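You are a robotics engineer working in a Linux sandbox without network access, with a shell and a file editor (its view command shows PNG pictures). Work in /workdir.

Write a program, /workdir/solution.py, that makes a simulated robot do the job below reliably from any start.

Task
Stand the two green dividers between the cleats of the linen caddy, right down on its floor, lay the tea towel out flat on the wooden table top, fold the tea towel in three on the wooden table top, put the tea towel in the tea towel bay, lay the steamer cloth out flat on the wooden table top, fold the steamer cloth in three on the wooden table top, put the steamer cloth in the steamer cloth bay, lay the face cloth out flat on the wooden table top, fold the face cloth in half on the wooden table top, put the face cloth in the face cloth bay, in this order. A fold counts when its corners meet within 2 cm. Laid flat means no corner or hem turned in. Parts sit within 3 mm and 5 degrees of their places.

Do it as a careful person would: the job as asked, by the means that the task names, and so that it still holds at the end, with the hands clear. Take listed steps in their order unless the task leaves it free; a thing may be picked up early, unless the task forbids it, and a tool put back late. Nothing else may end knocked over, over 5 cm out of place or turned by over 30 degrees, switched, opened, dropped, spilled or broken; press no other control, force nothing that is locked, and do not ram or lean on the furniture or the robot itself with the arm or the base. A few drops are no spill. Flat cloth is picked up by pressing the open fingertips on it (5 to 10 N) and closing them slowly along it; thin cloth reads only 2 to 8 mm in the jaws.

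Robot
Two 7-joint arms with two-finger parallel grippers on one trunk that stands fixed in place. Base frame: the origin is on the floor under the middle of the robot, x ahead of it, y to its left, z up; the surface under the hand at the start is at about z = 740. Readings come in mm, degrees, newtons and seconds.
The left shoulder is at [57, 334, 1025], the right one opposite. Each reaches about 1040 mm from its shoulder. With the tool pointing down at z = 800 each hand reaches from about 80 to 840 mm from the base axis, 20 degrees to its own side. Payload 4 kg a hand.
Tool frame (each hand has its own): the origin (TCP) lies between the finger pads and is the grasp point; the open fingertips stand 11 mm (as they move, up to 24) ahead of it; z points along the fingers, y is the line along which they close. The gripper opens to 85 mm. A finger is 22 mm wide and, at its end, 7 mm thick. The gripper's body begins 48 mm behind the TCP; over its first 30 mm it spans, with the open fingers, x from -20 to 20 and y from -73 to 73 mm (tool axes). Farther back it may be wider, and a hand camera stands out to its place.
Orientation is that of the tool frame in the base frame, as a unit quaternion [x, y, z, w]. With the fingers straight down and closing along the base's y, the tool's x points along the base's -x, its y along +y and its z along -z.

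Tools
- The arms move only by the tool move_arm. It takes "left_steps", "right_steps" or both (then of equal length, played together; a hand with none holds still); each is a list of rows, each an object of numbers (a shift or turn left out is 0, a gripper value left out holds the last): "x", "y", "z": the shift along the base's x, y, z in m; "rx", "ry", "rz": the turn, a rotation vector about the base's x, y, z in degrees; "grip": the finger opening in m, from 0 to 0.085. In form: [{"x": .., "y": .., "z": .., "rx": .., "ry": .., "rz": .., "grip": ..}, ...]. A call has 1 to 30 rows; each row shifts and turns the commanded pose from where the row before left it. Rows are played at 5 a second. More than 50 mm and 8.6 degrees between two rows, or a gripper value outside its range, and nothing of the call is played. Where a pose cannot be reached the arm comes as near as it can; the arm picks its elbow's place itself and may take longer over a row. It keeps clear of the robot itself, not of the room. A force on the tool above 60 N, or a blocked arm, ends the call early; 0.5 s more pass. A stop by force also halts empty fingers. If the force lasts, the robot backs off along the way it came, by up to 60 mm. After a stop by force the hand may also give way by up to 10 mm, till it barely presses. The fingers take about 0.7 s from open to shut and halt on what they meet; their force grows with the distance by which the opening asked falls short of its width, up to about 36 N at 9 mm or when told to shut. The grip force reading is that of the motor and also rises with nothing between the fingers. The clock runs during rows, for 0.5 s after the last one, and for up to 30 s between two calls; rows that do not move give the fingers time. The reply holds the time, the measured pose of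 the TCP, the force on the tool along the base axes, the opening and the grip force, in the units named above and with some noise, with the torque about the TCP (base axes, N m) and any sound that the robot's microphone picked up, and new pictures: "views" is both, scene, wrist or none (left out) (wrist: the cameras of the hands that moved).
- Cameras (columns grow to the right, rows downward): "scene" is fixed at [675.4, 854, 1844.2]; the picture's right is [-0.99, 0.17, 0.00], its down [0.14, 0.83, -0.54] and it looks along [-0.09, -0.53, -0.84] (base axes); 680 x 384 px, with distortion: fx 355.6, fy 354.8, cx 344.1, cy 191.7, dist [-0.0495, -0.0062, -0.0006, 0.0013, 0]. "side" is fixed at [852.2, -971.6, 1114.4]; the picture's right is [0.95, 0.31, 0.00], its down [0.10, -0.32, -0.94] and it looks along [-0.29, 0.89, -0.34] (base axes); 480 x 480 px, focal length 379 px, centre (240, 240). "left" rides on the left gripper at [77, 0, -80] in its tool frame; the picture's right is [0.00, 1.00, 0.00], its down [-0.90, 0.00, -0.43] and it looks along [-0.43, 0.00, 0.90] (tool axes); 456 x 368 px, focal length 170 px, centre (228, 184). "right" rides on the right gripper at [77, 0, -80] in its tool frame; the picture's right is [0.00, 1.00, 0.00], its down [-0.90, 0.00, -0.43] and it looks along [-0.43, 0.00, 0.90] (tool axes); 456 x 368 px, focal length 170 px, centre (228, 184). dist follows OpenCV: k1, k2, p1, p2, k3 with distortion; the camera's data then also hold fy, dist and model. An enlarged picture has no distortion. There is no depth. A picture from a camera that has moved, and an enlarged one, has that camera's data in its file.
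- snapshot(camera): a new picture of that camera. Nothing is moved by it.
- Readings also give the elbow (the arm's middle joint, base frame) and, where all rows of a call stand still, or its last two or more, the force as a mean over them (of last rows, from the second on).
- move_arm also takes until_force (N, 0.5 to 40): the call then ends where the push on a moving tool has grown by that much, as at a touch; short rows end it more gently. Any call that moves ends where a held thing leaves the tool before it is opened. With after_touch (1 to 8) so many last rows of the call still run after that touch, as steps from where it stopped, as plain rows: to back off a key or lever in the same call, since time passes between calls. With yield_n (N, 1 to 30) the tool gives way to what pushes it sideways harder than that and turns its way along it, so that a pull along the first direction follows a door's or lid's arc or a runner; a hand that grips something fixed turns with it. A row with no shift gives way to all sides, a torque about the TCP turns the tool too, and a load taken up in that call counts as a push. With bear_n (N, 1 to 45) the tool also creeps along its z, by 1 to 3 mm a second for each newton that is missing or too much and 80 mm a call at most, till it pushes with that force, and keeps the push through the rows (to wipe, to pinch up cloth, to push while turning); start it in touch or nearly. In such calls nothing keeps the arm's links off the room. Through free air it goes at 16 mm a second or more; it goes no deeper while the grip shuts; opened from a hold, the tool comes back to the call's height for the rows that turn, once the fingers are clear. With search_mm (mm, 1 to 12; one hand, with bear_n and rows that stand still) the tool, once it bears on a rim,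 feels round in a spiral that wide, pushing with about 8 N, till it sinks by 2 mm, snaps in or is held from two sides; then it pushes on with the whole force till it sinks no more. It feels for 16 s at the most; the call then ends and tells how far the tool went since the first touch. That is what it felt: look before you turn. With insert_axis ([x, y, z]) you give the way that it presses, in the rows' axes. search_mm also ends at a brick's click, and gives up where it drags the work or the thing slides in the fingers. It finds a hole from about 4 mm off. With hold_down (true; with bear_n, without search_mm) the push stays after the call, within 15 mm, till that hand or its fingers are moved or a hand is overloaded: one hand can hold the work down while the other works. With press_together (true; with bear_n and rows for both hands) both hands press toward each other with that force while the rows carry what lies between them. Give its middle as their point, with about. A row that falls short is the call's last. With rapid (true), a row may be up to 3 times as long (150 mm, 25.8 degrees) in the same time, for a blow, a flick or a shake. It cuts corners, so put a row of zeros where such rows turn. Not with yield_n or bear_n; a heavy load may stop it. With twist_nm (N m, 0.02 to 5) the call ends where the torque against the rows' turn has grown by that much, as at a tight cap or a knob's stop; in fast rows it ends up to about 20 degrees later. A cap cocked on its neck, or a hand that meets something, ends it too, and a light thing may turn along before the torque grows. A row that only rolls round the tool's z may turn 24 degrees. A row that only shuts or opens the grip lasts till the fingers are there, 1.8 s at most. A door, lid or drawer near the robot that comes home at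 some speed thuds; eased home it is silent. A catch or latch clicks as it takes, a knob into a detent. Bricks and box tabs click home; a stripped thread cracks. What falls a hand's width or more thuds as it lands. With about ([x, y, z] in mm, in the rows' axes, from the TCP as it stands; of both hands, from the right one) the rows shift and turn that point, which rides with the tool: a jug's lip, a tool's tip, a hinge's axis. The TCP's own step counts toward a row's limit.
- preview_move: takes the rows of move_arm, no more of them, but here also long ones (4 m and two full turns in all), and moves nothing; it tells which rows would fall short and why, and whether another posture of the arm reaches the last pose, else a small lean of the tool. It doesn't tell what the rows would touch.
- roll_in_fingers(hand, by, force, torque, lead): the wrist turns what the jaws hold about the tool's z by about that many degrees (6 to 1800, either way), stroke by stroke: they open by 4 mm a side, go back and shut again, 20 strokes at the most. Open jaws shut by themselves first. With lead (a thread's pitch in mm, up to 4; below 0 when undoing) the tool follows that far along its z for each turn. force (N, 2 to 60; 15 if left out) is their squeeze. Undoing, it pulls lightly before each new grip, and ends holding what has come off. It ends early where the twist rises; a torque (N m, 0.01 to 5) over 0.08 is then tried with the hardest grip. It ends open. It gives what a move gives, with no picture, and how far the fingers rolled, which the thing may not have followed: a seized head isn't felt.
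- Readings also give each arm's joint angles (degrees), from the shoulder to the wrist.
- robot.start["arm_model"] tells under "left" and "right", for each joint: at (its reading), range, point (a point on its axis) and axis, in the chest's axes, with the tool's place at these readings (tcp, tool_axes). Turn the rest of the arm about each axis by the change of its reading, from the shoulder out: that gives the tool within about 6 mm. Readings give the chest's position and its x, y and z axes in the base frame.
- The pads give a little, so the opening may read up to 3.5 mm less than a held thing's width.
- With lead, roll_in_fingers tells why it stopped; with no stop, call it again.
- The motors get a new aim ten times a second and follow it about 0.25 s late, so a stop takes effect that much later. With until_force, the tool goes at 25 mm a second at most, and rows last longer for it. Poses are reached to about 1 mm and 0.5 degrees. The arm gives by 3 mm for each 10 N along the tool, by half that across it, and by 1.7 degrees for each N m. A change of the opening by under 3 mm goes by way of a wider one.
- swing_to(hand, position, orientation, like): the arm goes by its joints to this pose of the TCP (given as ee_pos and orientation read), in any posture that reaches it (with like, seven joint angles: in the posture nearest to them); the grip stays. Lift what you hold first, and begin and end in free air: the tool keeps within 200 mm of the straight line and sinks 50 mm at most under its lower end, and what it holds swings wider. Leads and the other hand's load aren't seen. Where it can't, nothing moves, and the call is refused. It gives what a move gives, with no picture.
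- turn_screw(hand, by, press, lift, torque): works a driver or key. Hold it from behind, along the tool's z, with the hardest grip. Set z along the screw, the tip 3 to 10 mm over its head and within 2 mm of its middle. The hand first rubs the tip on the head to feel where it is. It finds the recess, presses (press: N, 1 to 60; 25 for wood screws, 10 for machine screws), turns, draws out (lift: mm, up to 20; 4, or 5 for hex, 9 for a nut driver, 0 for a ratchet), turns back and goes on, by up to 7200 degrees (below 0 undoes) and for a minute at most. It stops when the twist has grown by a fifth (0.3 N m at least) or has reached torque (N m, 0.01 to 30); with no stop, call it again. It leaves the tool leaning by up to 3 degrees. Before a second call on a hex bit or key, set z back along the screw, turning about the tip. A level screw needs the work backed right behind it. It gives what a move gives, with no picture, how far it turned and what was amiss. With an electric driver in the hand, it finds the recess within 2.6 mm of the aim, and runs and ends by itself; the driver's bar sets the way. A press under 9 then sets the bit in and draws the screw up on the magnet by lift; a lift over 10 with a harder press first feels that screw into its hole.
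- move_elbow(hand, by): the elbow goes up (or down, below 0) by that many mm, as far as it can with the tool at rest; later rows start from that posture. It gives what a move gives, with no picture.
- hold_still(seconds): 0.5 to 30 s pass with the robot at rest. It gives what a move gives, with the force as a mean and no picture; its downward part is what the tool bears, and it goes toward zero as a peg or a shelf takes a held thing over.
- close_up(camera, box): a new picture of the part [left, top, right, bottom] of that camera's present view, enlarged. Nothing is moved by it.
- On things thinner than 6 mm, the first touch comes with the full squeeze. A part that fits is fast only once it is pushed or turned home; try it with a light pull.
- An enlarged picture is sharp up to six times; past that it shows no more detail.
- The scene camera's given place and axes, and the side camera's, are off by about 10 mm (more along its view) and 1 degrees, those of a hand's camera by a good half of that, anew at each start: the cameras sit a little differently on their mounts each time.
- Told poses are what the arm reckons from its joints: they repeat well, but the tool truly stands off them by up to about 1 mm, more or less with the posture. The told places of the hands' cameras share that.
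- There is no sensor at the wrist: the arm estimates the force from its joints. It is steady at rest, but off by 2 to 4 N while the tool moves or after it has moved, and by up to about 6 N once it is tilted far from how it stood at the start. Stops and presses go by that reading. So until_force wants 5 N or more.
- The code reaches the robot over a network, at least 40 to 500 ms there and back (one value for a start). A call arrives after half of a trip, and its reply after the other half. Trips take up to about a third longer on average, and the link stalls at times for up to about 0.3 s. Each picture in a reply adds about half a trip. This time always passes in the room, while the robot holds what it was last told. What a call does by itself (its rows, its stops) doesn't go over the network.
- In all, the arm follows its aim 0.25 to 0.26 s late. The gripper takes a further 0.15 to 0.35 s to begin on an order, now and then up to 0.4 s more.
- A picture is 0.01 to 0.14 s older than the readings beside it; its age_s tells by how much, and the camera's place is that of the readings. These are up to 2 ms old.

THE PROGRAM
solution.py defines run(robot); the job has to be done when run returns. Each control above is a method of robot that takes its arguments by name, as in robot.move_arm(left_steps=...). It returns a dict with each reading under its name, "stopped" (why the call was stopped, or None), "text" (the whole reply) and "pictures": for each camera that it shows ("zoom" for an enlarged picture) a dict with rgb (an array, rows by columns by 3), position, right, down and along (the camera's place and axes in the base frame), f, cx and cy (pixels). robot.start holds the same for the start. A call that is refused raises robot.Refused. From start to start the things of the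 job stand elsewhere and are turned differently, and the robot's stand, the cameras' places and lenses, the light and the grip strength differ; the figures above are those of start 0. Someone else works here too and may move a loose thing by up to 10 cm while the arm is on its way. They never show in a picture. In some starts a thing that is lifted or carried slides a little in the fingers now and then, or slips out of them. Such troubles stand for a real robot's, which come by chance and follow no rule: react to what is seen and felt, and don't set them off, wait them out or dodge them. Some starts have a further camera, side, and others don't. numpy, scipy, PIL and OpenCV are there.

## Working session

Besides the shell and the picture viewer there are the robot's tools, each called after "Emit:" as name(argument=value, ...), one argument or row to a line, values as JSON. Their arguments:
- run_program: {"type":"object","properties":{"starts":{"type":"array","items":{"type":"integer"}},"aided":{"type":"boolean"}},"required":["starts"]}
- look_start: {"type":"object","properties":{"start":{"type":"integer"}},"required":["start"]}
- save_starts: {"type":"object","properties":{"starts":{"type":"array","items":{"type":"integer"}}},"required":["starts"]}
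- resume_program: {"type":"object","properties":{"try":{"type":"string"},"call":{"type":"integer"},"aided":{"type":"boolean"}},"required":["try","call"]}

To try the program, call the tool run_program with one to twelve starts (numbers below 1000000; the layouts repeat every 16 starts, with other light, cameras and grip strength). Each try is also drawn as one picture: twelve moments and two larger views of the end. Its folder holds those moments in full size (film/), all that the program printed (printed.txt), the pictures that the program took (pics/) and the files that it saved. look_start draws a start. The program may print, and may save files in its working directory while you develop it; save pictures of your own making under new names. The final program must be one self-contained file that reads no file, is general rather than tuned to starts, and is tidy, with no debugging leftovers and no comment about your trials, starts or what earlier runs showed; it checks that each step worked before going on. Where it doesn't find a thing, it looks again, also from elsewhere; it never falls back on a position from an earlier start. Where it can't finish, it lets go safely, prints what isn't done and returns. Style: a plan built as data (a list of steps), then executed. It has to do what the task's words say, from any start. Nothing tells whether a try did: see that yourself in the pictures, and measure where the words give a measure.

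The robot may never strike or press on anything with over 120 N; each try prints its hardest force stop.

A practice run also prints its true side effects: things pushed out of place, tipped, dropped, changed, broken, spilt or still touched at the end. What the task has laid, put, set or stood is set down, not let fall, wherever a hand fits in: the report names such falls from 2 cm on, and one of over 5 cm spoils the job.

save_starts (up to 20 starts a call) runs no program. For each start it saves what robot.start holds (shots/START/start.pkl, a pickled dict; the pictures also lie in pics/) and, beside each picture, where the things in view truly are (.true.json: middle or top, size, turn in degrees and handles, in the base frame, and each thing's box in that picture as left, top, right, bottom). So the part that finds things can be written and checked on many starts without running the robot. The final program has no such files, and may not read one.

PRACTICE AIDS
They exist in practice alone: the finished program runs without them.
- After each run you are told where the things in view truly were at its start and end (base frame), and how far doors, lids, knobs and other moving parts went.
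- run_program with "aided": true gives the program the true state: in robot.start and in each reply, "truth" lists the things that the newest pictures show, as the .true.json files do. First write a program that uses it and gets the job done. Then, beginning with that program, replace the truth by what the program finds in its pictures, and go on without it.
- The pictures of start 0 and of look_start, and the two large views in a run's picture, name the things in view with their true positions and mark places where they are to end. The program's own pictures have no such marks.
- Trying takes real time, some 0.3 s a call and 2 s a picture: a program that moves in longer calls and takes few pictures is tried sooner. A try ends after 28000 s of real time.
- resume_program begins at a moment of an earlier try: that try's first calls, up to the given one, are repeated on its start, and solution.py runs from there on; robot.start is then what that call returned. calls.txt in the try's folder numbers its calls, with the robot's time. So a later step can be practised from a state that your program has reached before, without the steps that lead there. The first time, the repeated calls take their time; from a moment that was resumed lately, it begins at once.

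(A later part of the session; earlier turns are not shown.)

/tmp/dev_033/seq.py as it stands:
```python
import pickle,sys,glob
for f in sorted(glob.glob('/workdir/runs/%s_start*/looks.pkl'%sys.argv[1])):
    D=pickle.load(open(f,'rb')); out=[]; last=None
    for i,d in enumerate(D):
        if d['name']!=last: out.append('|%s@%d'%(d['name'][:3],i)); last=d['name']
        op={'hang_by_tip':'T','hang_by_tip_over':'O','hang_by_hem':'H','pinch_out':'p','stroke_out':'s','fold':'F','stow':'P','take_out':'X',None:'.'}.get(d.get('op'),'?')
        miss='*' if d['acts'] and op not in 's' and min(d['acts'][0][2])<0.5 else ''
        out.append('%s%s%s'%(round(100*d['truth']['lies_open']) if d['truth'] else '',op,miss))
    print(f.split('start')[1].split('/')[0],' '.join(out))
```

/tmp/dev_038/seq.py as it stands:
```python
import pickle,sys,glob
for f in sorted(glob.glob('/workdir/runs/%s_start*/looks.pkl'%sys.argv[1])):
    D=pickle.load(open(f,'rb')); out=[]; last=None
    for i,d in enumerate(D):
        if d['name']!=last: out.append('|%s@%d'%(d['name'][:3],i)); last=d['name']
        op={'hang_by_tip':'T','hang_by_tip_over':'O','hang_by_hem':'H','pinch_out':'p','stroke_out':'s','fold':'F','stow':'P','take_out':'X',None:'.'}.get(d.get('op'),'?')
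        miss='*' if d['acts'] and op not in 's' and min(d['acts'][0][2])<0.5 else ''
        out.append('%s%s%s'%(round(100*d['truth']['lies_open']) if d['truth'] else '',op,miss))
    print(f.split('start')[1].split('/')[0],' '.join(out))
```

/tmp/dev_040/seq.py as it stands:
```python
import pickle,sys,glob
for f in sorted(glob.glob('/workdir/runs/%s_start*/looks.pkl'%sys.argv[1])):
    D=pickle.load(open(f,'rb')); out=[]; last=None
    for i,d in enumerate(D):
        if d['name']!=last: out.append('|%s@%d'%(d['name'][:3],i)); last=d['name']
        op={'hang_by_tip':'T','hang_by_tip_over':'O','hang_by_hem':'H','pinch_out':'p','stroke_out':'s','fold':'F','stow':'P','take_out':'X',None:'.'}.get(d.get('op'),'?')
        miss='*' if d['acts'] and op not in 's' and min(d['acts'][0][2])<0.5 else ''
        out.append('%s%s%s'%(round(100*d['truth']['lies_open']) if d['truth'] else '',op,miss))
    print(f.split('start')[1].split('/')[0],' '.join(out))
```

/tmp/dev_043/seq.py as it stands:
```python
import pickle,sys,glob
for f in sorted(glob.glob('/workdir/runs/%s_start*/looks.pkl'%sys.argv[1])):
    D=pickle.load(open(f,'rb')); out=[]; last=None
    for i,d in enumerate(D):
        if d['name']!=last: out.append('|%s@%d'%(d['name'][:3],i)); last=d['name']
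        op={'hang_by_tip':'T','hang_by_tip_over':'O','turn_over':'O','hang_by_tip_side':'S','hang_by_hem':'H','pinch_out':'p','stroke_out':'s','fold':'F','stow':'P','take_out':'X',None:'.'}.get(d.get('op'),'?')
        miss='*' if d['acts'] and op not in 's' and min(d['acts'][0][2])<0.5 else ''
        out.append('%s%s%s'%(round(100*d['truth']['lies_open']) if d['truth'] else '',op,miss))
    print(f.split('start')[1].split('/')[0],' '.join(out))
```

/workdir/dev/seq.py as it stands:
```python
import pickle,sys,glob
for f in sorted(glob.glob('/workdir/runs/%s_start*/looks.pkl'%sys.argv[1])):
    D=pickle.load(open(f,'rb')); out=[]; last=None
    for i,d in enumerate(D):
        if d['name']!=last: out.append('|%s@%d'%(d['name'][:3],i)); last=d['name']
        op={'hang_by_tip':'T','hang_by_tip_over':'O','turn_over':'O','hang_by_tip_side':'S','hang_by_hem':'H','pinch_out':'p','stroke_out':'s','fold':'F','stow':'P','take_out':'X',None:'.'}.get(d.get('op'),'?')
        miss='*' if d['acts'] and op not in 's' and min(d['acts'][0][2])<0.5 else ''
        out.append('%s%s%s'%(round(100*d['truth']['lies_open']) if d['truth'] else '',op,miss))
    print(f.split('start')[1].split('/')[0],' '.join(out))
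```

Emit:
run_program(
  starts=[50,58,62,64,65,67,68,69,71,72,75,77],
  aided=true,
)

```text
start 50: the program ran to its end; ended at 1154 s after 606 calls; force stops 0; side effects: none; picture: runs/043_start50/film.png
truly, at the start (base frame, mm): caddy divider middle [420.0, 173.0, 761.0], turned 34.0 degrees; caddy divider middle [408.0, 49.0, 761.0], turned 4.0 degrees; tea towel middle [320.0, 447.0, 756.0], its own corners [[240.0, 563.0, 764.0], [222.0, 504.0, 741.0], [462.0, 391.0, 741.0], [444.0, 418.0, 741.0]], 27% lying open; wooden table top top [551.0, 250.0, 740.0], turned -90.0 degrees; tea towel bay top [334.0, -160.0, 746.0], turned -90.0 degrees; steamer cloth middle [622.0, 489.0, 755.0], its own corners [[607.0, 542.0, 741.0], [587.0, 440.0, 748.0], [626.0, 411.0, 748.0], [686.0, 595.0, 741.0]], 32% lying open; steamer cloth bay top [488.0, -160.0, 746.0], turned -90.0 degrees; face cloth middle [654.0, 217.0, 760.0], its own corners [[580.0, 281.0, 743.0], [602.0, 180.0, 743.0], [777.0, 137.0, 743.0], [698.0, 306.0, 744.0]], 34% lying open; face cloth bay top [638.0, -160.0, 746.0], turned -90.0 degrees; linen caddy middle [484.0, -160.0, 762.0], turned -90.0 degrees
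truly, at the end (base frame, mm): caddy divider middle [416.0, -157.0, 767.0], turned 90.0 degrees; caddy divider middle [546.0, -157.0, 767.0], turned 90.0 degrees; tea towel middle [320.0, 447.0, 756.0], its own corners [[240.0, 563.0, 764.0], [222.0, 504.0, 741.0], [462.0, 391.0, 741.0], [444.0, 418.0, 741.0]], 27% lying open; wooden table top top [551.0, 250.0, 740.0], turned -90.0 degrees; tea towel bay top [327.0, -158.0, 746.0], turned -90.0 degrees; steamer cloth middle [622.0, 489.0, 755.0], its own corners [[607.0, 542.0, 741.0], [587.0, 440.0, 748.0], [626.0, 411.0, 748.0], [686.0, 595.0, 741.0]], 32% lying open; steamer cloth bay top [481.0, -158.0, 746.0], turned -90.0 degrees; face cloth middle [575.0, 183.0, 747.0], its own corners [[552.0, 113.0, 743.0], [729.0, 197.0, 743.0], [549.0, 341.0, 747.0], [413.0, 144.0, 749.0]], 85% lying open; face cloth bay top [631.0, -157.0, 746.0], turned -90.0 degrees; linen caddy middle [477.0, -158.0, 762.0], turned -90.0 degrees; orange t-shirt middle [355.0, -544.0, 777.0], its own corners (two of the hem, then the upper outer ends) [[285.0, -546.0, 747.0], [346.0, -547.0, 746.0], [385.0, -641.0, 746.0], [298.0, -466.0, 751.0]], the middle of its top edge [440.0, -543.0, 748.0], 19% lying open; washing basket middle [453.0, -555.0, 777.0], turned -90.0 degrees; orange t-shirt middle [557.0, -563.0, 778.0], its own corners (two of the hem, then the upper outer ends) [[541.0, -606.0, 746.0], [544.0, -540.0, 746.0], [540.0, -473.0, 746.0], [596.0, -621.0, 746.0]], the middle of its top edge [561.0, -526.0, 793.0], 18% lying open
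sdd!!!!!!LF!

start 58: the program ran to its end; ended at 853 s after 465 calls; force stops 0; side effects: none; picture: runs/043_start58/film.png
truly, at the start (base frame, mm): caddy divider middle [467.0, 26.0, 761.0], turned 18.0 degrees; caddy divider middle [410.0, -64.0, 761.0], turned -6.0 degrees; tea towel middle [318.0, 371.0, 755.0], its own corners [[253.0, 483.0, 766.0], [230.0, 434.0, 744.0], [435.0, 281.0, 741.0], [345.0, 349.0, 761.0]], 27% lying open; wooden table top top [551.0, 150.0, 740.0], turned -90.0 degrees; tea towel bay top [335.0, -260.0, 746.0], turned -90.0 degrees; steamer cloth middle [620.0, 392.0, 762.0], its own corners [[565.0, 442.0, 742.0], [615.0, 334.0, 741.0], [595.0, 339.0, 757.0], [650.0, 480.0, 741.0]], 21% lying open; steamer cloth bay top [488.0, -260.0, 746.0], turned -90.0 degrees; face cloth middle [649.0, 131.0, 758.0], its own corners [[563.0, 165.0, 743.0], [611.0, 76.0, 745.0], [784.0, 76.0, 743.0], [652.0, 231.0, 744.0]], 38% lying open; face cloth bay top [638.0, -260.0, 746.0], turned -90.0 degrees; linen caddy middle [485.0, -260.0, 762.0], turned -90.0 degrees
truly, at the end (base frame, mm): caddy divider middle [419.0, -259.0, 767.0], turned 90.0 degrees; caddy divider middle [549.0, -259.0, 767.0], turned 90.0 degrees; tea towel middle [318.0, 371.0, 755.0], its own corners [[253.0, 483.0, 766.0], [230.0, 434.0, 744.0], [435.0, 281.0, 741.0], [345.0, 349.0, 762.0]], 27% lying open; wooden table top top [551.0, 150.0, 740.0], turned -90.0 degrees; tea towel bay top [330.0, -260.0, 746.0], turned -90.0 degrees; steamer cloth middle [404.0, 102.0, 745.0], its own corners [[468.0, 218.0, 769.0], [386.0, 231.0, 749.0], [331.0, -13.0, 743.0], [429.0, -14.0, 748.0]], 37% lying open; steamer cloth bay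 top [483.0, -260.0, 746.0], turned -90.0 degrees; face cloth middle [443.0, 617.0, 751.0], its own corners [[296.0, 606.0, 743.0], [361.0, 658.0, 744.0], [567.0, 696.0, 756.0], [397.0, 657.0, 749.0]], 44% lying open; face cloth bay top [633.0, -259.0, 746.0], turned -90.0 degrees; linen caddy middle [480.0, -260.0, 762.0], turned -90.0 degrees
sddLF!!!!LF!!!

start 62: the program ran to its end; ended at 1179 s after 651 calls; force stops 0; side effects: none; picture: runs/043_start62/film.png
truly, at the start (base frame, mm): caddy divider middle [515.0, -4.0, 761.0], turned -176.0 degrees; caddy divider middle [586.0, -50.0, 761.0], turned 0.0 degrees; tea towel middle [423.0, 342.0, 756.0], its own corners [[369.0, 454.0, 755.0], [334.0, 393.0, 742.0], [563.0, 266.0, 742.0], [434.0, 321.0, 775.0]], 24% lying open; wooden table top top [651.0, 150.0, 740.0], turned -90.0 degrees; tea towel bay top [434.0, -260.0, 746.0], turned -90.0 degrees; steamer cloth middle [668.0, 436.0, 753.0], its own corners [[638.0, 492.0, 741.0], [665.0, 386.0, 741.0], [679.0, 342.0, 741.0], [723.0, 536.0, 741.0]], 28% lying open; steamer cloth bay top [588.0, -260.0, 746.0], turned -90.0 degrees; face cloth middle [781.0, 214.0, 759.0], its own corners [[692.0, 258.0, 743.0], [736.0, 168.0, 744.0], [908.0, 144.0, 743.0], [787.0, 315.0, 744.0]], 38% lying open; face cloth bay top [738.0, -260.0, 746.0], turned -90.0 degrees; linen caddy middle [584.0, -260.0, 762.0], turned -90.0 degrees
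truly, at the end (base frame, mm): caddy divider middle [520.0, -261.0, 767.0], turned -90.0 degrees; caddy divider middle [651.0, -262.0, 767.0], turned 90.0 degrees; tea towel middle [424.0, -263.0, 752.0], its own corners [[350.0, -143.0, 760.0], [376.0, -386.0, 761.0], [493.0, -380.0, 773.0], [489.0, -141.0, 750.0]], 35% lying open; wooden table top top [651.0, 150.0, 740.0], turned -90.0 degrees; tea towel bay top [432.0, -261.0, 746.0], turned -90.0 degrees; steamer cloth middle [668.0, 436.0, 753.0], its own corners [[638.0, 492.0, 741.0], [665.0, 386.0, 741.0], [679.0, 342.0, 741.0], [723.0, 536.0, 741.0]], 28% lying open; steamer cloth bay top [585.0, -261.0, 746.0], turned -90.0 degrees; face cloth middle [732.0, -260.0, 752.0], its own corners [[785.0, -388.0, 749.0], [791.0, -379.0, 753.0], [778.0, -131.0, 759.0], [791.0, -141.0, 749.0]], 52% lying open; face cloth bay top [735.0, -262.0, 746.0], turned -90.0 degrees; linen caddy middle [582.0, -261.0, 762.0], turned -90.0 degrees; orange t-shirt middle [455.0, -644.0, 777.0], its own corners (two of the hem, then the upper outer ends) [[385.0, -646.0, 747.0], [446.0, -647.0, 746.0], [485.0, -741.0, 746.0], [398.0, -566.0, 751.0]], the middle of its top edge [540.0, -643.0, 748.0], 19% lying open; washing basket middle [553.0, -655.0, 777.0], turned -90.0 degrees; orange t-shirt middle [657.0, -663.0, 778.0], its own corners (two of the hem, then the upper outer ends) [[641.0, -706.0, 746.0], [644.0, -640.0, 746.0], [640.0, -573.0, 746.0], [696.0, -721.0, 746.0]], the middle of its top edge [661.0, -626.0, 793.0], 18% lying open
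sdd!LFP!!LF!!!LFP

start 64: the program ran to its end; ended at 1155 s after 554 calls; force stops 0; side effects: none; picture: runs/043_start64/film.png
truly, at the start (base frame, mm): caddy divider middle [584.0, 6.0, 761.0], turned 3.0 degrees; caddy divider middle [542.0, -59.0, 761.0], turned -1.0 degrees; tea towel middle [402.0, 385.0, 756.0], its own corners [[360.0, 509.0, 759.0], [326.0, 453.0, 741.0], [536.0, 284.0, 741.0], [403.0, 390.0, 768.0]], 26% lying open; wooden table top top [651.0, 150.0, 740.0], turned -90.0 degrees; tea towel bay top [434.0, -260.0, 746.0], turned -90.0 degrees; steamer cloth middle [671.0, 411.0, 756.0], its own corners [[641.0, 472.0, 743.0], [671.0, 373.0, 741.0], [701.0, 314.0, 741.0], [711.0, 525.0, 741.0]], 32% lying open; steamer cloth bay top [588.0, -260.0, 746.0], turned -90.0 degrees; face cloth middle [764.0, 107.0, 757.0], its own corners [[705.0, 182.0, 743.0], [727.0, 60.0, 743.0], [847.0, 4.0, 743.0], [809.0, 192.0, 744.0]], 34% lying open; face cloth bay top [738.0, -260.0, 746.0], turned -90.0 degrees; linen caddy middle [584.0, -260.0, 762.0], turned -90.0 degrees
truly, at the end (base frame, mm): caddy divider middle [649.0, -259.0, 767.0], turned 90.0 degrees; caddy divider middle [519.0, -259.0, 767.0], turned 90.0 degrees; tea towel middle [402.0, 385.0, 756.0], its own corners [[360.0, 509.0, 759.0], [326.0, 453.0, 741.0], [536.0, 284.0, 741.0], [403.0, 390.0, 768.0]], 26% lying open; wooden table top top [651.0, 150.0, 740.0], turned -90.0 degrees; tea towel bay top [430.0, -259.0, 746.0], turned -90.0 degrees; steamer cloth middle [583.0, -262.0, 750.0], its own corners [[556.0, -131.0, 756.0], [638.0, -138.0, 747.0], [617.0, -389.0, 756.0], [532.0, -378.0, 764.0]], 35% lying open; steamer cloth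 bay top [583.0, -259.0, 746.0], turned -90.0 degrees; face cloth middle [487.0, 96.0, 748.0], its own corners [[623.0, 45.0, 745.0], [487.0, 247.0, 743.0], [501.0, 180.0, 743.0], [396.0, -32.0, 747.0]], 62% lying open; face cloth bay top [733.0, -259.0, 746.0], turned -90.0 degrees; linen caddy middle [580.0, -259.0, 762.0], turned -90.0 degrees
s!ddLFP!!!!!

start 65: the program ran to its end; ended at 1171 s after 677 calls; force stops 0; side effects: none; picture: runs/043_start65/film.png
truly, at the start (base frame, mm): caddy divider middle [426.0, 251.0, 761.0], turned -7.0 degrees; caddy divider middle [562.0, 132.0, 761.0], turned 7.0 degrees; tea towel middle [367.0, 515.0, 755.0], its own corners [[320.0, 645.0, 767.0], [302.0, 588.0, 742.0], [484.0, 471.0, 741.0], [397.0, 474.0, 757.0]], 25% lying open; wooden table top top [601.0, 300.0, 740.0], turned -90.0 degrees; tea towel bay top [384.0, -110.0, 746.0], turned -90.0 degrees; steamer cloth middle [616.0, 584.0, 759.0], its own corners [[567.0, 629.0, 741.0], [621.0, 532.0, 741.0], [577.0, 552.0, 796.0], [621.0, 700.0, 741.0]], 25% lying open; steamer cloth bay top [538.0, -110.0, 746.0], turned -90.0 degrees; face cloth middle [761.0, 302.0, 759.0], its own corners [[675.0, 337.0, 743.0], [718.0, 263.0, 744.0], [882.0, 239.0, 743.0], [752.0, 400.0, 745.0]], 37% lying open; face cloth bay top [688.0, -110.0, 746.0], turned -90.0 degrees; linen caddy middle [534.0, -110.0, 762.0], turned -90.0 degrees
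truly, at the end (base frame, mm): caddy divider middle [465.0, -110.0, 767.0], turned 90.0 degrees; caddy divider middle [595.0, -109.0, 767.0], turned 90.0 degrees; tea towel middle [374.0, -111.0, 750.0], its own corners [[305.0, 14.0, 750.0], [303.0, -237.0, 754.0], [437.0, -240.0, 760.0], [445.0, 10.0, 767.0]], 37% lying open; wooden table top top [601.0, 300.0, 740.0], turned -90.0 degrees; tea towel bay top [376.0, -110.0, 746.0], turned -90.0 degrees; steamer cloth middle [525.0, 236.0, 746.0], its own corners [[478.0, 271.0, 746.0], [411.0, 315.0, 741.0], [634.0, 353.0, 741.0], [640.0, 113.0, 752.0]], 70% lying open; steamer cloth bay top [530.0, -110.0, 746.0], turned -90.0 degrees; face cloth middle [681.0, -106.0, 753.0], its own corners [[725.0, 26.0, 751.0], [727.0, 16.0, 756.0], [736.0, -232.0, 754.0], [751.0, -220.0, 749.0]], 52% lying open; face cloth bay top [680.0, -110.0, 746.0], turned -90.0 degrees; linen caddy middle [526.0, -110.0, 762.0], turned -90.0 degrees
sdd!LFP!LFP!LF!!

start 67: the program ran to its end; ended at 1178 s after 635 calls; force stops 0; side effects: none; picture: runs/043_start67/film.png
truly, at the start (base frame, mm): caddy divider middle [476.0, 71.0, 761.0], turned 150.0 degrees; caddy divider middle [514.0, -41.0, 761.0], turned 2.0 degrees; tea towel middle [416.0, 406.0, 758.0], its own corners [[346.0, 520.0, 757.0], [331.0, 460.0, 741.0], [543.0, 317.0, 741.0], [433.0, 394.0, 783.0]], 24% lying open; wooden table top top [651.0, 150.0, 740.0], turned -90.0 degrees; tea towel bay top [434.0, -260.0, 746.0], turned -90.0 degrees; steamer cloth middle [718.0, 440.0, 759.0], its own corners [[654.0, 491.0, 741.0], [718.0, 381.0, 741.0], [682.0, 395.0, 765.0], [717.0, 545.0, 741.0]], 25% lying open; steamer cloth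 bay top [588.0, -260.0, 746.0], turned -90.0 degrees; face cloth middle [783.0, 155.0, 759.0], its own corners [[708.0, 220.0, 743.0], [729.0, 123.0, 743.0], [881.0, 50.0, 743.0], [809.0, 252.0, 744.0]], 38% lying open; face cloth bay top [738.0, -260.0, 746.0], turned -90.0 degrees; linen caddy middle [584.0, -260.0, 762.0], turned -90.0 degrees
truly, at the end (base frame, mm): caddy divider middle [517.0, -258.0, 767.0], turned 90.0 degrees; caddy divider middle [647.0, -259.0, 767.0], turned 90.0 degrees; tea towel middle [601.0, 71.0, 751.0], its own corners [[624.0, 114.0, 741.0], [747.0, 99.0, 744.0], [509.0, 158.0, 751.0], [471.0, 49.0, 741.0]], 44% lying open; wooden table top top [651.0, 150.0, 740.0], turned -90.0 degrees; tea towel bay top [428.0, -258.0, 746.0], turned -90.0 degrees; steamer cloth middle [586.0, -252.0, 750.0], its own corners [[554.0, -383.0, 760.0], [633.0, -378.0, 752.0], [634.0, -124.0, 749.0], [546.0, -133.0, 747.0]], 36% lying open; steamer cloth bay top [581.0, -258.0, 746.0], turned -90.0 degrees; face cloth middle [738.0, -256.0, 753.0], its own corners [[790.0, -129.0, 749.0], [802.0, -375.0, 754.0], [796.0, -381.0, 757.0], [794.0, -134.0, 756.0]], 51% lying open; face cloth bay top [731.0, -258.0, 746.0], turned -90.0 degrees; linen caddy middle [578.0, -258.0, 762.0], turned -90.0 degrees; orange t-shirt middle [455.0, -644.0, 777.0], its own corners (two of the hem, then the upper outer ends) [[385.0, -646.0, 747.0], [446.0, -647.0, 746.0], [485.0, -741.0, 746.0], [398.0, -566.0, 751.0]], the middle of its top edge [540.0, -643.0, 748.0], 19% lying open; washing basket middle [553.0, -655.0, 777.0], turned -90.0 degrees; orange t-shirt middle [657.0, -663.0, 778.0], its own corners (two of the hem, then the upper outer ends)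 [[641.0, -706.0, 746.0], [644.0, -640.0, 746.0], [640.0, -573.0, 746.0], [696.0, -721.0, 746.0]], the middle of its top edge [661.0, -626.0, 793.0], 18% lying open
sd!d!LFP!!!LFP!

start 68: the program ran to its end; ended at 1171 s after 599 calls; force stops 0; side effects: none; picture: runs/043_start68/film.png
truly, at the start (base frame, mm): caddy divider middle [580.0, 106.0, 761.0], turned 67.0 degrees; caddy divider middle [509.0, -76.0, 761.0], turned 1.0 degrees; tea towel middle [464.0, 367.0, 755.0], its own corners [[433.0, 487.0, 753.0], [397.0, 436.0, 743.0], [597.0, 297.0, 741.0], [467.0, 351.0, 744.0]], 25% lying open; wooden table top top [651.0, 150.0, 740.0], turned -90.0 degrees; tea towel bay top [435.0, -260.0, 746.0], turned -90.0 degrees; steamer cloth middle [714.0, 398.0, 761.0], its own corners [[652.0, 428.0, 741.0], [705.0, 347.0, 741.0], [689.0, 361.0, 795.0], [735.0, 492.0, 741.0]], 22% lying open; steamer cloth bay top [588.0, -260.0, 746.0], turned -90.0 degrees; face cloth middle [828.0, 183.0, 759.0], its own corners [[763.0, 253.0, 743.0], [771.0, 156.0, 744.0], [916.0, 70.0, 743.0], [868.0, 278.0, 745.0]], 38% lying open; face cloth bay top [738.0, -260.0, 746.0], turned -90.0 degrees; orange t-shirt middle [455.0, -644.0, 777.0], its own corners (two of the hem, then the upper outer ends) [[385.0, -646.0, 747.0], [446.0, -647.0, 746.0], [485.0, -741.0, 746.0], [398.0, -565.0, 751.0]], the middle of its top edge [541.0, -643.0, 748.0], 19% lying open; washing basket middle [553.0, -655.0, 777.0], turned -90.0 degrees; orange t-shirt middle [657.0, -663.0, 778.0], its own corners (two of the hem, then the upper outer ends) [[641.0, -706.0, 746.0], [644.0, -640.0, 746.0], [640.0, -573.0, 746.0], [696.0, -721.0, 746.0]], the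 middle of its top edge [661.0, -626.0, 793.0], 18% lying open; linen caddy middle [585.0, -260.0, 762.0], turned -90.0 degrees
truly, at the end (base frame, mm): caddy divider middle [517.0, -258.0, 767.0], turned 90.0 degrees; caddy divider middle [647.0, -259.0, 767.0], turned 90.0 degrees; tea towel middle [429.0, -254.0, 751.0], its own corners [[378.0, -117.0, 747.0], [358.0, -373.0, 748.0], [485.0, -380.0, 767.0], [494.0, -142.0, 767.0]], 33% lying open; wooden table top top [651.0, 150.0, 740.0], turned -90.0 degrees; tea towel bay top [428.0, -259.0, 746.0], turned -90.0 degrees; steamer cloth middle [561.0, 98.0, 743.0], its own corners [[616.0, -30.0, 747.0], [450.0, -26.0, 741.0], [448.0, 228.0, 741.0], [605.0, 213.0, 742.0]], 80% lying open; steamer cloth bay top [582.0, -259.0, 746.0], turned -90.0 degrees; face cloth middle [726.0, -260.0, 752.0], its own corners [[781.0, -382.0, 765.0], [783.0, -136.0, 757.0], [781.0, -136.0, 749.0], [781.0, -385.0, 749.0]], 51% lying open; face cloth bay top [732.0, -259.0, 746.0], turned -90.0 degrees; linen caddy middle [578.0, -259.0, 762.0], turned -90.0 degrees
sdd!!LFP!LFP

start 69: the program ran to its end; ended at 1157 s after 567 calls; force stops 0; side effects: none; picture: runs/043_start69/film.png
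truly, at the start (base frame, mm): caddy divider middle [547.0, 46.0, 761.0], turned -5.0 degrees; caddy divider middle [498.0, -22.0, 761.0], turned -3.0 degrees; tea towel middle [363.0, 430.0, 756.0], its own corners [[321.0, 560.0, 759.0], [284.0, 508.0, 744.0], [470.0, 331.0, 748.0], [470.0, 355.0, 741.0]], 26% lying open; wooden table top top [601.0, 200.0, 740.0], turned -90.0 degrees; tea towel bay top [385.0, -210.0, 746.0], turned -90.0 degrees; steamer cloth middle [640.0, 528.0, 758.0], its own corners [[587.0, 549.0, 741.0], [644.0, 465.0, 741.0], [691.0, 495.0, 741.0], [609.0, 643.0, 741.0]], 29% lying open; steamer cloth bay top [538.0, -210.0, 746.0], turned -90.0 degrees; face cloth middle [668.0, 241.0, 757.0], its own corners [[565.0, 260.0, 743.0], [632.0, 195.0, 751.0], [805.0, 211.0, 743.0], [634.0, 335.0, 744.0]], 39% lying open; face cloth bay top [688.0, -210.0, 746.0], turned -90.0 degrees; linen caddy middle [535.0, -210.0, 762.0], turned -90.0 degrees
truly, at the end (base frame, mm): caddy divider middle [598.0, -209.0, 767.0], turned 90.0 degrees; caddy divider middle [468.0, -209.0, 767.0], turned 90.0 degrees; tea towel middle [374.0, -209.0, 750.0], its own corners [[322.0, -77.0, 748.0], [309.0, -332.0, 751.0], [429.0, -338.0, 763.0], [437.0, -91.0, 756.0]], 33% lying open; wooden table top top [601.0, 200.0, 740.0], turned -90.0 degrees; tea towel bay top [379.0, -209.0, 746.0], turned -90.0 degrees; steamer cloth middle [633.0, 105.0, 748.0], its own corners [[546.0, 29.0, 741.0], [545.0, 91.0, 741.0], [642.0, 117.0, 741.0], [770.0, 103.0, 742.0]], 33% lying open; steamer cloth bay top [532.0, -209.0, 746.0], turned -90.0 degrees; face cloth middle [615.0, 678.0, 754.0], its own corners [[636.0, 550.0, 743.0], [656.0, 683.0, 742.0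], [520.0, 760.0, 748.0], [526.0, 641.0, 745.0]], 40% lying open; face cloth bay top [682.0, -209.0, 746.0], turned -90.0 degrees; linen caddy middle [529.0, -209.0, 762.0], turned -90.0 degrees; orange t-shirt middle [405.0, -594.0, 777.0], its own corners (two of the hem, then the upper outer ends) [[335.0, -596.0, 747.0], [396.0, -597.0, 746.0], [435.0, -691.0, 746.0], [348.0, -515.0, 751.0]], the middle of its top edge [491.0, -593.0, 748.0], 19% lying open; washing basket middle [503.0, -605.0, 777.0], turned -90.0 degrees; orange t-shirt middle [607.0, -613.0, 778.0], its own corners (two of the hem, then the upper outer ends) [[591.0, -656.0, 746.0], [594.0, -590.0, 746.0], [590.0, -523.0, 746.0], [646.0, -671.0, 746.0]], the middle of its top edge [611.0, -576.0, 793.0], 18% lying open
sddLFP!L!LF!!

start 71: the program ran to its end; ended at 1154 s after 647 calls; force stops 0; side effects: none; picture: runs/043_start71/film.png
truly, at the start (base frame, mm): caddy divider middle [504.0, 109.0, 761.0], turned -173.0 degrees; caddy divider middle [558.0, -17.0, 761.0], turned -5.0 degrees; tea towel middle [406.0, 363.0, 757.0], its own corners [[392.0, 504.0, 767.0], [369.0, 453.0, 741.0], [503.0, 223.0, 741.0], [414.0, 363.0, 771.0]], 26% lying open; wooden table top top [651.0, 150.0, 740.0], turned -90.0 degrees; tea towel bay top [435.0, -260.0, 746.0], turned -90.0 degrees; steamer cloth middle [706.0, 446.0, 756.0], its own corners [[651.0, 489.0, 741.0], [715.0, 391.0, 741.0], [674.0, 430.0, 771.0], [670.0, 555.0, 741.0]], 26% lying open; steamer cloth bay top [588.0, -260.0, 746.0], turned -90.0 degrees; face cloth middle [773.0, 216.0, 759.0], its own corners [[691.0, 268.0, 743.0], [725.0, 174.0, 743.0], [896.0, 134.0, 743.0], [789.0, 314.0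, 744.0]], 38% lying open; face cloth bay top [738.0, -260.0, 746.0], turned -90.0 degrees; linen caddy middle [585.0, -260.0, 762.0], turned -90.0 degrees
truly, at the end (base frame, mm): caddy divider middle [517.0, -258.0, 767.0], turned -90.0 degrees; caddy divider middle [647.0, -259.0, 767.0], turned 90.0 degrees; tea towel middle [550.0, 108.0, 742.0], its own corners [[737.0, 237.0, 741.0], [739.0, -17.0, 742.0], [369.0, -21.0, 741.0], [356.0, 232.0, 744.0]], 97% lying open; wooden table top top [651.0, 150.0, 740.0], turned -90.0 degrees; tea towel bay top [428.0, -259.0, 746.0], turned -90.0 degrees; steamer cloth middle [706.0, 446.0, 756.0], its own corners [[651.0, 489.0, 741.0], [715.0, 391.0, 741.0], [674.0, 430.0, 771.0], [670.0, 555.0, 741.0]], 26% lying open; steamer cloth bay top [581.0, -259.0, 746.0], turned -90.0 degrees; face cloth middle [732.0, -257.0, 752.0], its own corners [[786.0, -131.0, 751.0], [785.0, -135.0, 760.0], [788.0, -382.0, 754.0], [794.0, -379.0, 749.0]], 52% lying open; face cloth bay top [731.0, -259.0, 746.0], turned -90.0 degrees; linen caddy middle [578.0, -259.0, 762.0], turned -90.0 degrees
sdd!!!!L!LFP

start 72: the program ran to its end; ended at 1176 s after 629 calls; force stops 0; side effects: none; picture: runs/043_start72/film.png
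truly, at the start (base frame, mm): caddy divider middle [606.0, 52.0, 761.0], turned 1.0 degrees; caddy divider middle [589.0, -37.0, 761.0], turned -17.0 degrees; tea towel middle [465.0, 367.0, 755.0], its own corners [[434.0, 487.0, 753.0], [397.0, 436.0, 743.0], [597.0, 297.0, 741.0], [467.0, 351.0, 744.0]], 25% lying open; wooden table top top [651.0, 150.0, 740.0], turned -90.0 degrees; tea towel bay top [434.0, -260.0, 746.0], turned -90.0 degrees; steamer cloth middle [713.0, 391.0, 757.0], its own corners [[665.0, 445.0, 742.0], [687.0, 337.0, 741.0], [752.0, 311.0, 741.0], [760.0, 499.0, 741.0]], 31% lying open; steamer cloth bay top [588.0, -260.0, 746.0], turned -90.0 degrees; face cloth middle [757.0, 186.0, 759.0], its own corners [[681.0, 234.0, 745.0], [717.0, 137.0, 743.0], [886.0, 116.0, 743.0], [769.0, 284.0, 744.0]], 36% lying open; face cloth bay top [738.0, -260.0, 746.0], turned -90.0 degrees; linen caddy middle [584.0, -260.0, 762.0], turned -90.0 degrees
truly, at the end (base frame, mm): caddy divider middle [517.0, -260.0, 767.0], turned 90.0 degrees; caddy divider middle [647.0, -261.0, 767.0], turned 90.0 degrees; tea towel middle [649.0, 92.0, 753.0], its own corners [[633.0, 179.0, 741.0], [716.0, 107.0, 742.0], [584.0, 54.0, 741.0], [519.0, 108.0, 756.0]], 38% lying open; wooden table top top [651.0, 150.0, 740.0], turned -90.0 degrees; tea towel bay top [428.0, -261.0, 746.0], turned -90.0 degrees; steamer cloth middle [714.0, 391.0, 757.0], its own corners [[665.0, 445.0, 742.0], [687.0, 337.0, 741.0], [755.0, 311.0, 741.0], [760.0, 499.0, 741.0]], 31% lying open; steamer cloth bay top [581.0, -260.0, 746.0], turned -90.0 degrees; face cloth middle [555.0, 654.0, 750.0], its own corners [[476.0, 623.0, 743.0], [672.0, 657.0, 742.0],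 [608.0, 662.0, 743.0], [394.0, 685.0, 748.0]], 58% lying open; face cloth bay top [731.0, -260.0, 746.0], turned -90.0 degrees; linen caddy middle [578.0, -260.0, 762.0], turned -90.0 degrees; orange t-shirt middle [455.0, -644.0, 777.0], its own corners (two of the hem, then the upper outer ends) [[385.0, -646.0, 747.0], [446.0, -647.0, 746.0], [485.0, -741.0, 746.0], [398.0, -566.0, 751.0]], the middle of its top edge [540.0, -643.0, 748.0], 19% lying open; washing basket middle [553.0, -655.0, 777.0], turned -90.0 degrees; orange t-shirt middle [657.0, -663.0, 778.0], its own corners (two of the hem, then the upper outer ends) [[641.0, -706.0, 746.0], [644.0, -640.0, 746.0], [640.0, -573.0, 746.0], [696.0, -721.0, 746.0]], the middle of its top edge [661.0, -626.0, 793.0], 18% lying open
sdd!

start 75: the program ran to its end; ended at 1177 s after 687 calls; force stops 0; side effects: none; picture: runs/043_start75/film.png
truly, at the start (base frame, mm): caddy divider middle [557.0, 190.0, 761.0], turned 170.0 degrees; caddy divider middle [445.0, 61.0, 761.0], turned -4.0 degrees; tea towel middle [313.0, 431.0, 757.0], its own corners [[309.0, 552.0, 759.0], [256.0, 518.0, 743.0], [401.0, 314.0, 741.0], [330.0, 435.0, 781.0]], 24% lying open; wooden table top top [551.0, 250.0, 740.0], turned -90.0 degrees; tea towel bay top [335.0, -160.0, 746.0], turned -90.0 degrees; steamer cloth middle [615.0, 508.0, 759.0], its own corners [[549.0, 548.0, 741.0], [629.0, 462.0, 741.0], [576.0, 481.0, 763.0], [584.0, 613.0, 741.0]], 25% lying open; steamer cloth bay top [488.0, -160.0, 746.0], turned -90.0 degrees; face cloth middle [657.0, 286.0, 759.0], its own corners [[581.0, 334.0, 745.0], [617.0, 237.0, 743.0], [786.0, 216.0, 743.0], [668.0, 384.0, 744.0]],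 36% lying open; face cloth bay top [638.0, -160.0, 746.0], turned -90.0 degrees; linen caddy middle [485.0, -160.0, 762.0], turned -90.0 degrees
truly, at the end (base frame, mm): caddy divider middle [415.0, -157.0, 767.0], turned -90.0 degrees; caddy divider middle [545.0, -157.0, 767.0], turned 90.0 degrees; tea towel middle [336.0, -160.0, 751.0], its own corners [[381.0, -32.0, 768.0], [388.0, -277.0, 771.0], [278.0, -286.0, 747.0], [298.0, -45.0, 747.0]], 34% lying open; wooden table top top [551.0, 250.0, 740.0], turned -90.0 degrees; tea towel bay top [326.0, -157.0, 746.0], turned -90.0 degrees; steamer cloth middle [476.0, -155.0, 750.0], its own corners [[504.0, -26.0, 753.0], [525.0, -270.0, 758.0], [462.0, -290.0, 747.0], [424.0, -39.0, 747.0]], 32% lying open; steamer cloth bay top [480.0, -157.0, 746.0], turned -90.0 degrees; face cloth middle [572.0, 188.0, 752.0], its own corners [[699.0, 142.0, 743.0], [505.0, 236.0, 752.0], [418.0, 170.0, 743.0], [616.0, 114.0, 743.0]], 49% lying open; face cloth bay top [630.0, -156.0, 746.0], turned -90.0 degrees; linen caddy middle [476.0, -157.0, 762.0], turned -90.0 degrees; orange t-shirt middle [355.0, -544.0, 777.0], its own corners (two of the hem, then the upper outer ends) [[285.0, -546.0, 747.0], [346.0, -547.0, 746.0], [385.0, -641.0, 746.0], [298.0, -465.0, 751.0]], the middle of its top edge [441.0, -543.0, 748.0], 19% lying open; washing basket middle [453.0, -555.0, 777.0], turned -90.0 degrees; orange t-shirt middle [557.0, -563.0, 778.0], its own corners (two of the hem, then the upper outer ends) [[541.0, -606.0, 746.0], [544.0, -540.0, 746.0], [540.0, -473.0, 746.0], [596.0, -621.0, 746.0]], the middle of its top edge [561.0, -526.0, 793.0], 18% lying open
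truly, parts that move: hob four zone key slides from 0 (shut) to 2 (open) mm: -0 at the start, -0 to -0 on the way, -0 at the end; hob three zone key slides from 0 (shut) to 2 (open) mm: -0 at the start, -0 to -0 on the way, -0 at the end; hob two zone key slides from 0 (shut) to 2 (open) mm: -0 at the start, -0 to -0 on the way, -0 at the end
s!dd!LF!P!LF!!!P

start 77: the program ran to its end; ended at 1173 s after 644 calls; force stops 0; side effects: none; picture: runs/043_start77/film.png
truly, at the start (base frame, mm): caddy divider middle [454.0, 80.0, 761.0], turned 8.0 degrees; caddy divider middle [485.0, -13.0, 761.0], turned -6.0 degrees; tea towel middle [366.0, 446.0, 756.0], its own corners [[348.0, 567.0, 756.0], [299.0, 521.0, 741.0], [483.0, 382.0, 742.0], [366.0, 420.0, 769.0]], 23% lying open; wooden table top top [601.0, 200.0, 740.0], turned -90.0 degrees; tea towel bay top [384.0, -210.0, 746.0], turned -90.0 degrees; steamer cloth middle [637.0, 481.0, 758.0], its own corners [[610.0, 534.0, 741.0], [598.0, 427.0, 741.0], [681.0, 400.0, 741.0], [688.0, 586.0, 741.0]], 30% lying open; steamer cloth bay top [538.0, -210.0, 746.0], turned -90.0 degrees; face cloth middle [680.0, 220.0, 759.0], its own corners [[611.0, 290.0, 743.0], [625.0, 191.0, 743.0], [776.0, 112.0, 743.0], [718.0, 311.0, 744.0]], 37% lying open; face cloth bay top [688.0, -210.0, 746.0], turned -90.0 degrees; linen caddy middle [534.0, -210.0, 762.0], turned -90.0 degrees
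truly, at the end (base frame, mm): caddy divider middle [466.0, -210.0, 767.0], turned 90.0 degrees; caddy divider middle [596.0, -208.0, 767.0], turned 90.0 degrees; tea towel middle [366.0, 446.0, 756.0], its own corners [[348.0, 567.0, 756.0], [299.0, 521.0, 741.0], [483.0, 382.0, 742.0], [366.0, 420.0, 769.0]], 23% lying open; wooden table top top [601.0, 200.0, 740.0], turned -90.0 degrees; tea towel bay top [377.0, -210.0, 746.0], turned -90.0 degrees; steamer cloth middle [637.0, 481.0, 758.0], its own corners [[610.0, 534.0, 741.0], [598.0, 427.0, 741.0], [681.0, 400.0, 741.0], [688.0, 586.0, 741.0]], 30% lying open; steamer cloth bay top [530.0, -209.0, 746.0], turned -90.0 degrees; face cloth middle [579.0, 135.0, 751.0], its own corners [[440.0, 180.0, 743.0], [512.0, 64.0, 743.0], [682.0, 175.0, 743.0], [665.0, 111.0, 743.0]], 48% lying open; face cloth bay top [680.0, -209.0, 746.0], turned -90.0 degrees; linen caddy middle [527.0, -209.0, 762.0], turned -90.0 degrees; orange t-shirt middle [405.0, -594.0, 777.0], its own corners (two of the hem, then the upper outer ends) [[335.0, -596.0, 747.0], [396.0, -597.0, 746.0], [435.0, -691.0, 746.0], [348.0, -516.0, 751.0]], the middle of its top edge [490.0, -593.0, 748.0], 19% lying open; washing basket middle [503.0, -605.0, 777.0], turned -90.0 degrees; orange t-shirt middle [607.0, -613.0, 778.0], its own corners (two of the hem, then the upper outer ends) [[591.0, -656.0, 746.0], [594.0, -590.0, 746.0], [590.0, -523.0, 746.0], [646.0, -671.0, 746.0]], the middle of its top edge [611.0, -576.0, 793.0], 18% lying open
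sdd!!LF!!!!!!
```

```bash
cd /workdir; python3 dev/seq.py 043; grep -H "^TROUBLE" runs/043_start*/log.txt | grep -v "missed the" | sed 's/runs.043_start//; s/.log.txt:TROUBLE//' | cut -c1-170
```

```text
50 |fac@0 34T 46T* 46T* 46T* 47T 49T 49T 60T 49T 45T 51S 70T 84H 94H 100p 100s 100s 100. 100F 53. 53P 47. 47X 36T 44T 49H 50H 49H 52H 52H 51H 54H 47H 49H 52S 52T
58 |fac@0 38T |ste@1 21T 57H 77H 93s 94p 94s 95. 95F 33. 33P 35P 36P 40. 40X 27T 26T 38T 37T 40T 46H 63H 86H 95. 95F 35. 35P 35P 37P
62 |fac@0 38T 47H 90T 54H 33T 49S 48T 55H 100. 100F 53. 53P 52. |tea@13 24T 38H* 39T 42H 47T 44H 78H 67H 54H 94p 94H* 94H 95. 95F 34. 34P 35P 36P 39. 39X 25T 37T 44T 59H 96. 96F 33. 33P 35.
64 |fac@0 34T |ste@1 32T 68H 92s 92O 80H 96p 99. 99F 36. 36P 35. |fac@12 48T 49T 51T* 52T 49T 54T 57T 50H 30T* 32T 43S 58T 79T 77H 24T 40S 47T 46H 62H
65 |fac@0 37T 32T 41T 84H 99H 99. 99F 52. 52P 52. |tea@10 25T 46T 43H 62H 82H 97p 97H 100H* 98H 98H 94p 95p 96. 96F 35. 35P 37. |ste@27 25T 73H* 74H 98p 98s 98. 98F 36. 36P 36. 36X 25T 38T 30T 31T 51H 53H
67 |fac@0 38T |ste@1 25T 46T 58H 50H 61H 97. 97F 35. 35P 36. |fac@11 42T* 42T 49T 45T 53T 41T 40T 56T 53S 46T 54H 95H 100. 100F 52. 52P 51. |tea@28 24T 45H* 47T 50T 39T 37S 43T 49T 60T 54T
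68 |fac@0 38T 46T 53H 93s 96s 94T 75H* 76H* 75H 100. 100F 52. 52P 51. |tea@14 25T 30T 38T 50H 66T 35H 46H* 48T 42S 43H 71H 93p 94p 94s 94. 94F 34. 34P 33. |ste@33 22T 63T 65H 96p 96p 94s 95O
69 |fac@0 39T |tea@1 26T 40H 40H 37T 34S 45H 94H 98. 98F 36. 36P 33. |ste@13 29T 44T 90H 41H 50H 96. 96F 38. 38H 60H 58H 62H 97. 97F 33. 33P 35P 37. 37X 24T 33T 41T 34T
71 |tea@0 26T |fac@1 38T 47T 56T 28T 63H 95s 97s 93T 49T 35T 34S 31T 36T 41T 72H* 73T* 73H 84H 100p 100s 99. 99F 50. 50H 52H 52H 56H 58H 60H 100. 100F 52. 52P 52. |tea@35 53T 45H 64H 56H 84H
72 |fac@0 36T |tea@1 25T 37H 53T 35T 32S 39T 59T 60T 68H 63T 50H 63S 39T 39H 48T 47T 47S 57T 60H 74T 52H 63H 61S 42T 27T 36S 24H 43H 59T 37H 36T 45S
75 |fac@0 36T |tea@1 24T 35T 41T 47T 47T 56T 69T 38T 41S 35T 44H 58H 54H 95p 96s 96p 95s 96p* 97p 97s 97. 97F 34. 34P 34P 34. |ste@27 25T 46T 45H 68H 92s 93O 81H* 81H 99. 99F 34. 34P 33P 32P 32P 32. |fac@43 41T
77 |fac@0 37H 38T* 40T 59T 62T 44T 46S 54T 43T 56S 53T 48T 53S 45H 57H 63H 65H 100. 100F 51. 51P 47. 47X 40H 48H 50H 53H 56H 55H* 55H 27T 53T 31T 51S 29S 50T 50T* 50T
50 Undone 384 lay the face cloth out flat the cloth could not be carried: it slipped or was out of reach
50 Undone 508 lay the face cloth out flat the cloth could not be carried: it slipped or was out of reach
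50 Undone 673 put the face cloth in its bay the face cloth does not lie folded in its bay
58 Undone 455 put the steamer cloth in its bay the steamer cloth does not lie folded in its bay
62 Undone 248 lay the face cloth out flat the cloth could not be carried: it slipped or was out of reach
62 Undone 949 put the tea towel in its bay the tea towel does not lie folded in its bay
64 Trouble 71 stand a divider between the far cleats the divider did not go down between the cleats
64 Undone 525 lay the face cloth out flat the cloth could not be carried: it slipped or was out of reach
64 Undone 769 lay the face cloth out flat the cloth could not be carried: it slipped or was out of reach
64 Undone 969 lay the face cloth out flat the cloth could not be carried: it slipped or was out of reach
65 Undone 247 lay the face cloth out flat the cloth could not be carried: it slipped or was out of reach
65 Undone 965 put the steamer cloth in its bay the steamer cloth does not lie folded in its bay
65 Undone 1051 lay the steamer cloth out flat the cloth could not be carried: it slipped or was out of reach
67 Trouble 105 stand a divider between the near cleats the divider did not go down between the cleats
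67 Undone 279 lay the steamer cloth out flat the cloth could not be carried: it slipped or was out of reach
67 Undone 651 lay the face cloth out flat the cloth could not be carried: it slipped or was out of reach
69 Undone 619 lay the steamer cloth out flat the cloth could not be carried: it slipped or was out of reach
69 Undone 727 fold the steamer cloth in three the corners of the steamer cloth do not meet
69 Undone 989 put the steamer cloth in its bay the steamer cloth does not lie folded in its bay
71 Undone 244 lay the face cloth out flat the cloth could not be carried: it slipped or was out of reach
71 Undone 386 lay the face cloth out flat the cloth could not be carried: it slipped or was out of reach
71 Undone 721 fold the face cloth in half the corners of the face cloth do not meet
72 Trouble 913 lay the tea towel out flat the tea towel would not lie flat
75 Trouble 73 stand a divider between the far cleats the divider did not go down between the cleats
77 Undone 229 lay the face cloth out flat the cloth could not be carried: it slipped or was out of reach
77 Undone 708 put the face cloth in its bay the face cloth does not lie folded in its bay
77 Undone 944 lay the face cloth out flat the cloth could not be carried: it slipped or was out of reach
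77 Undone 997 lay the face cloth out flat the cloth could not be carried: it slipped or was out of reach
77 Undone 1053 lay the face cloth out flat the cloth could not be carried: it slipped or was out of reach
```

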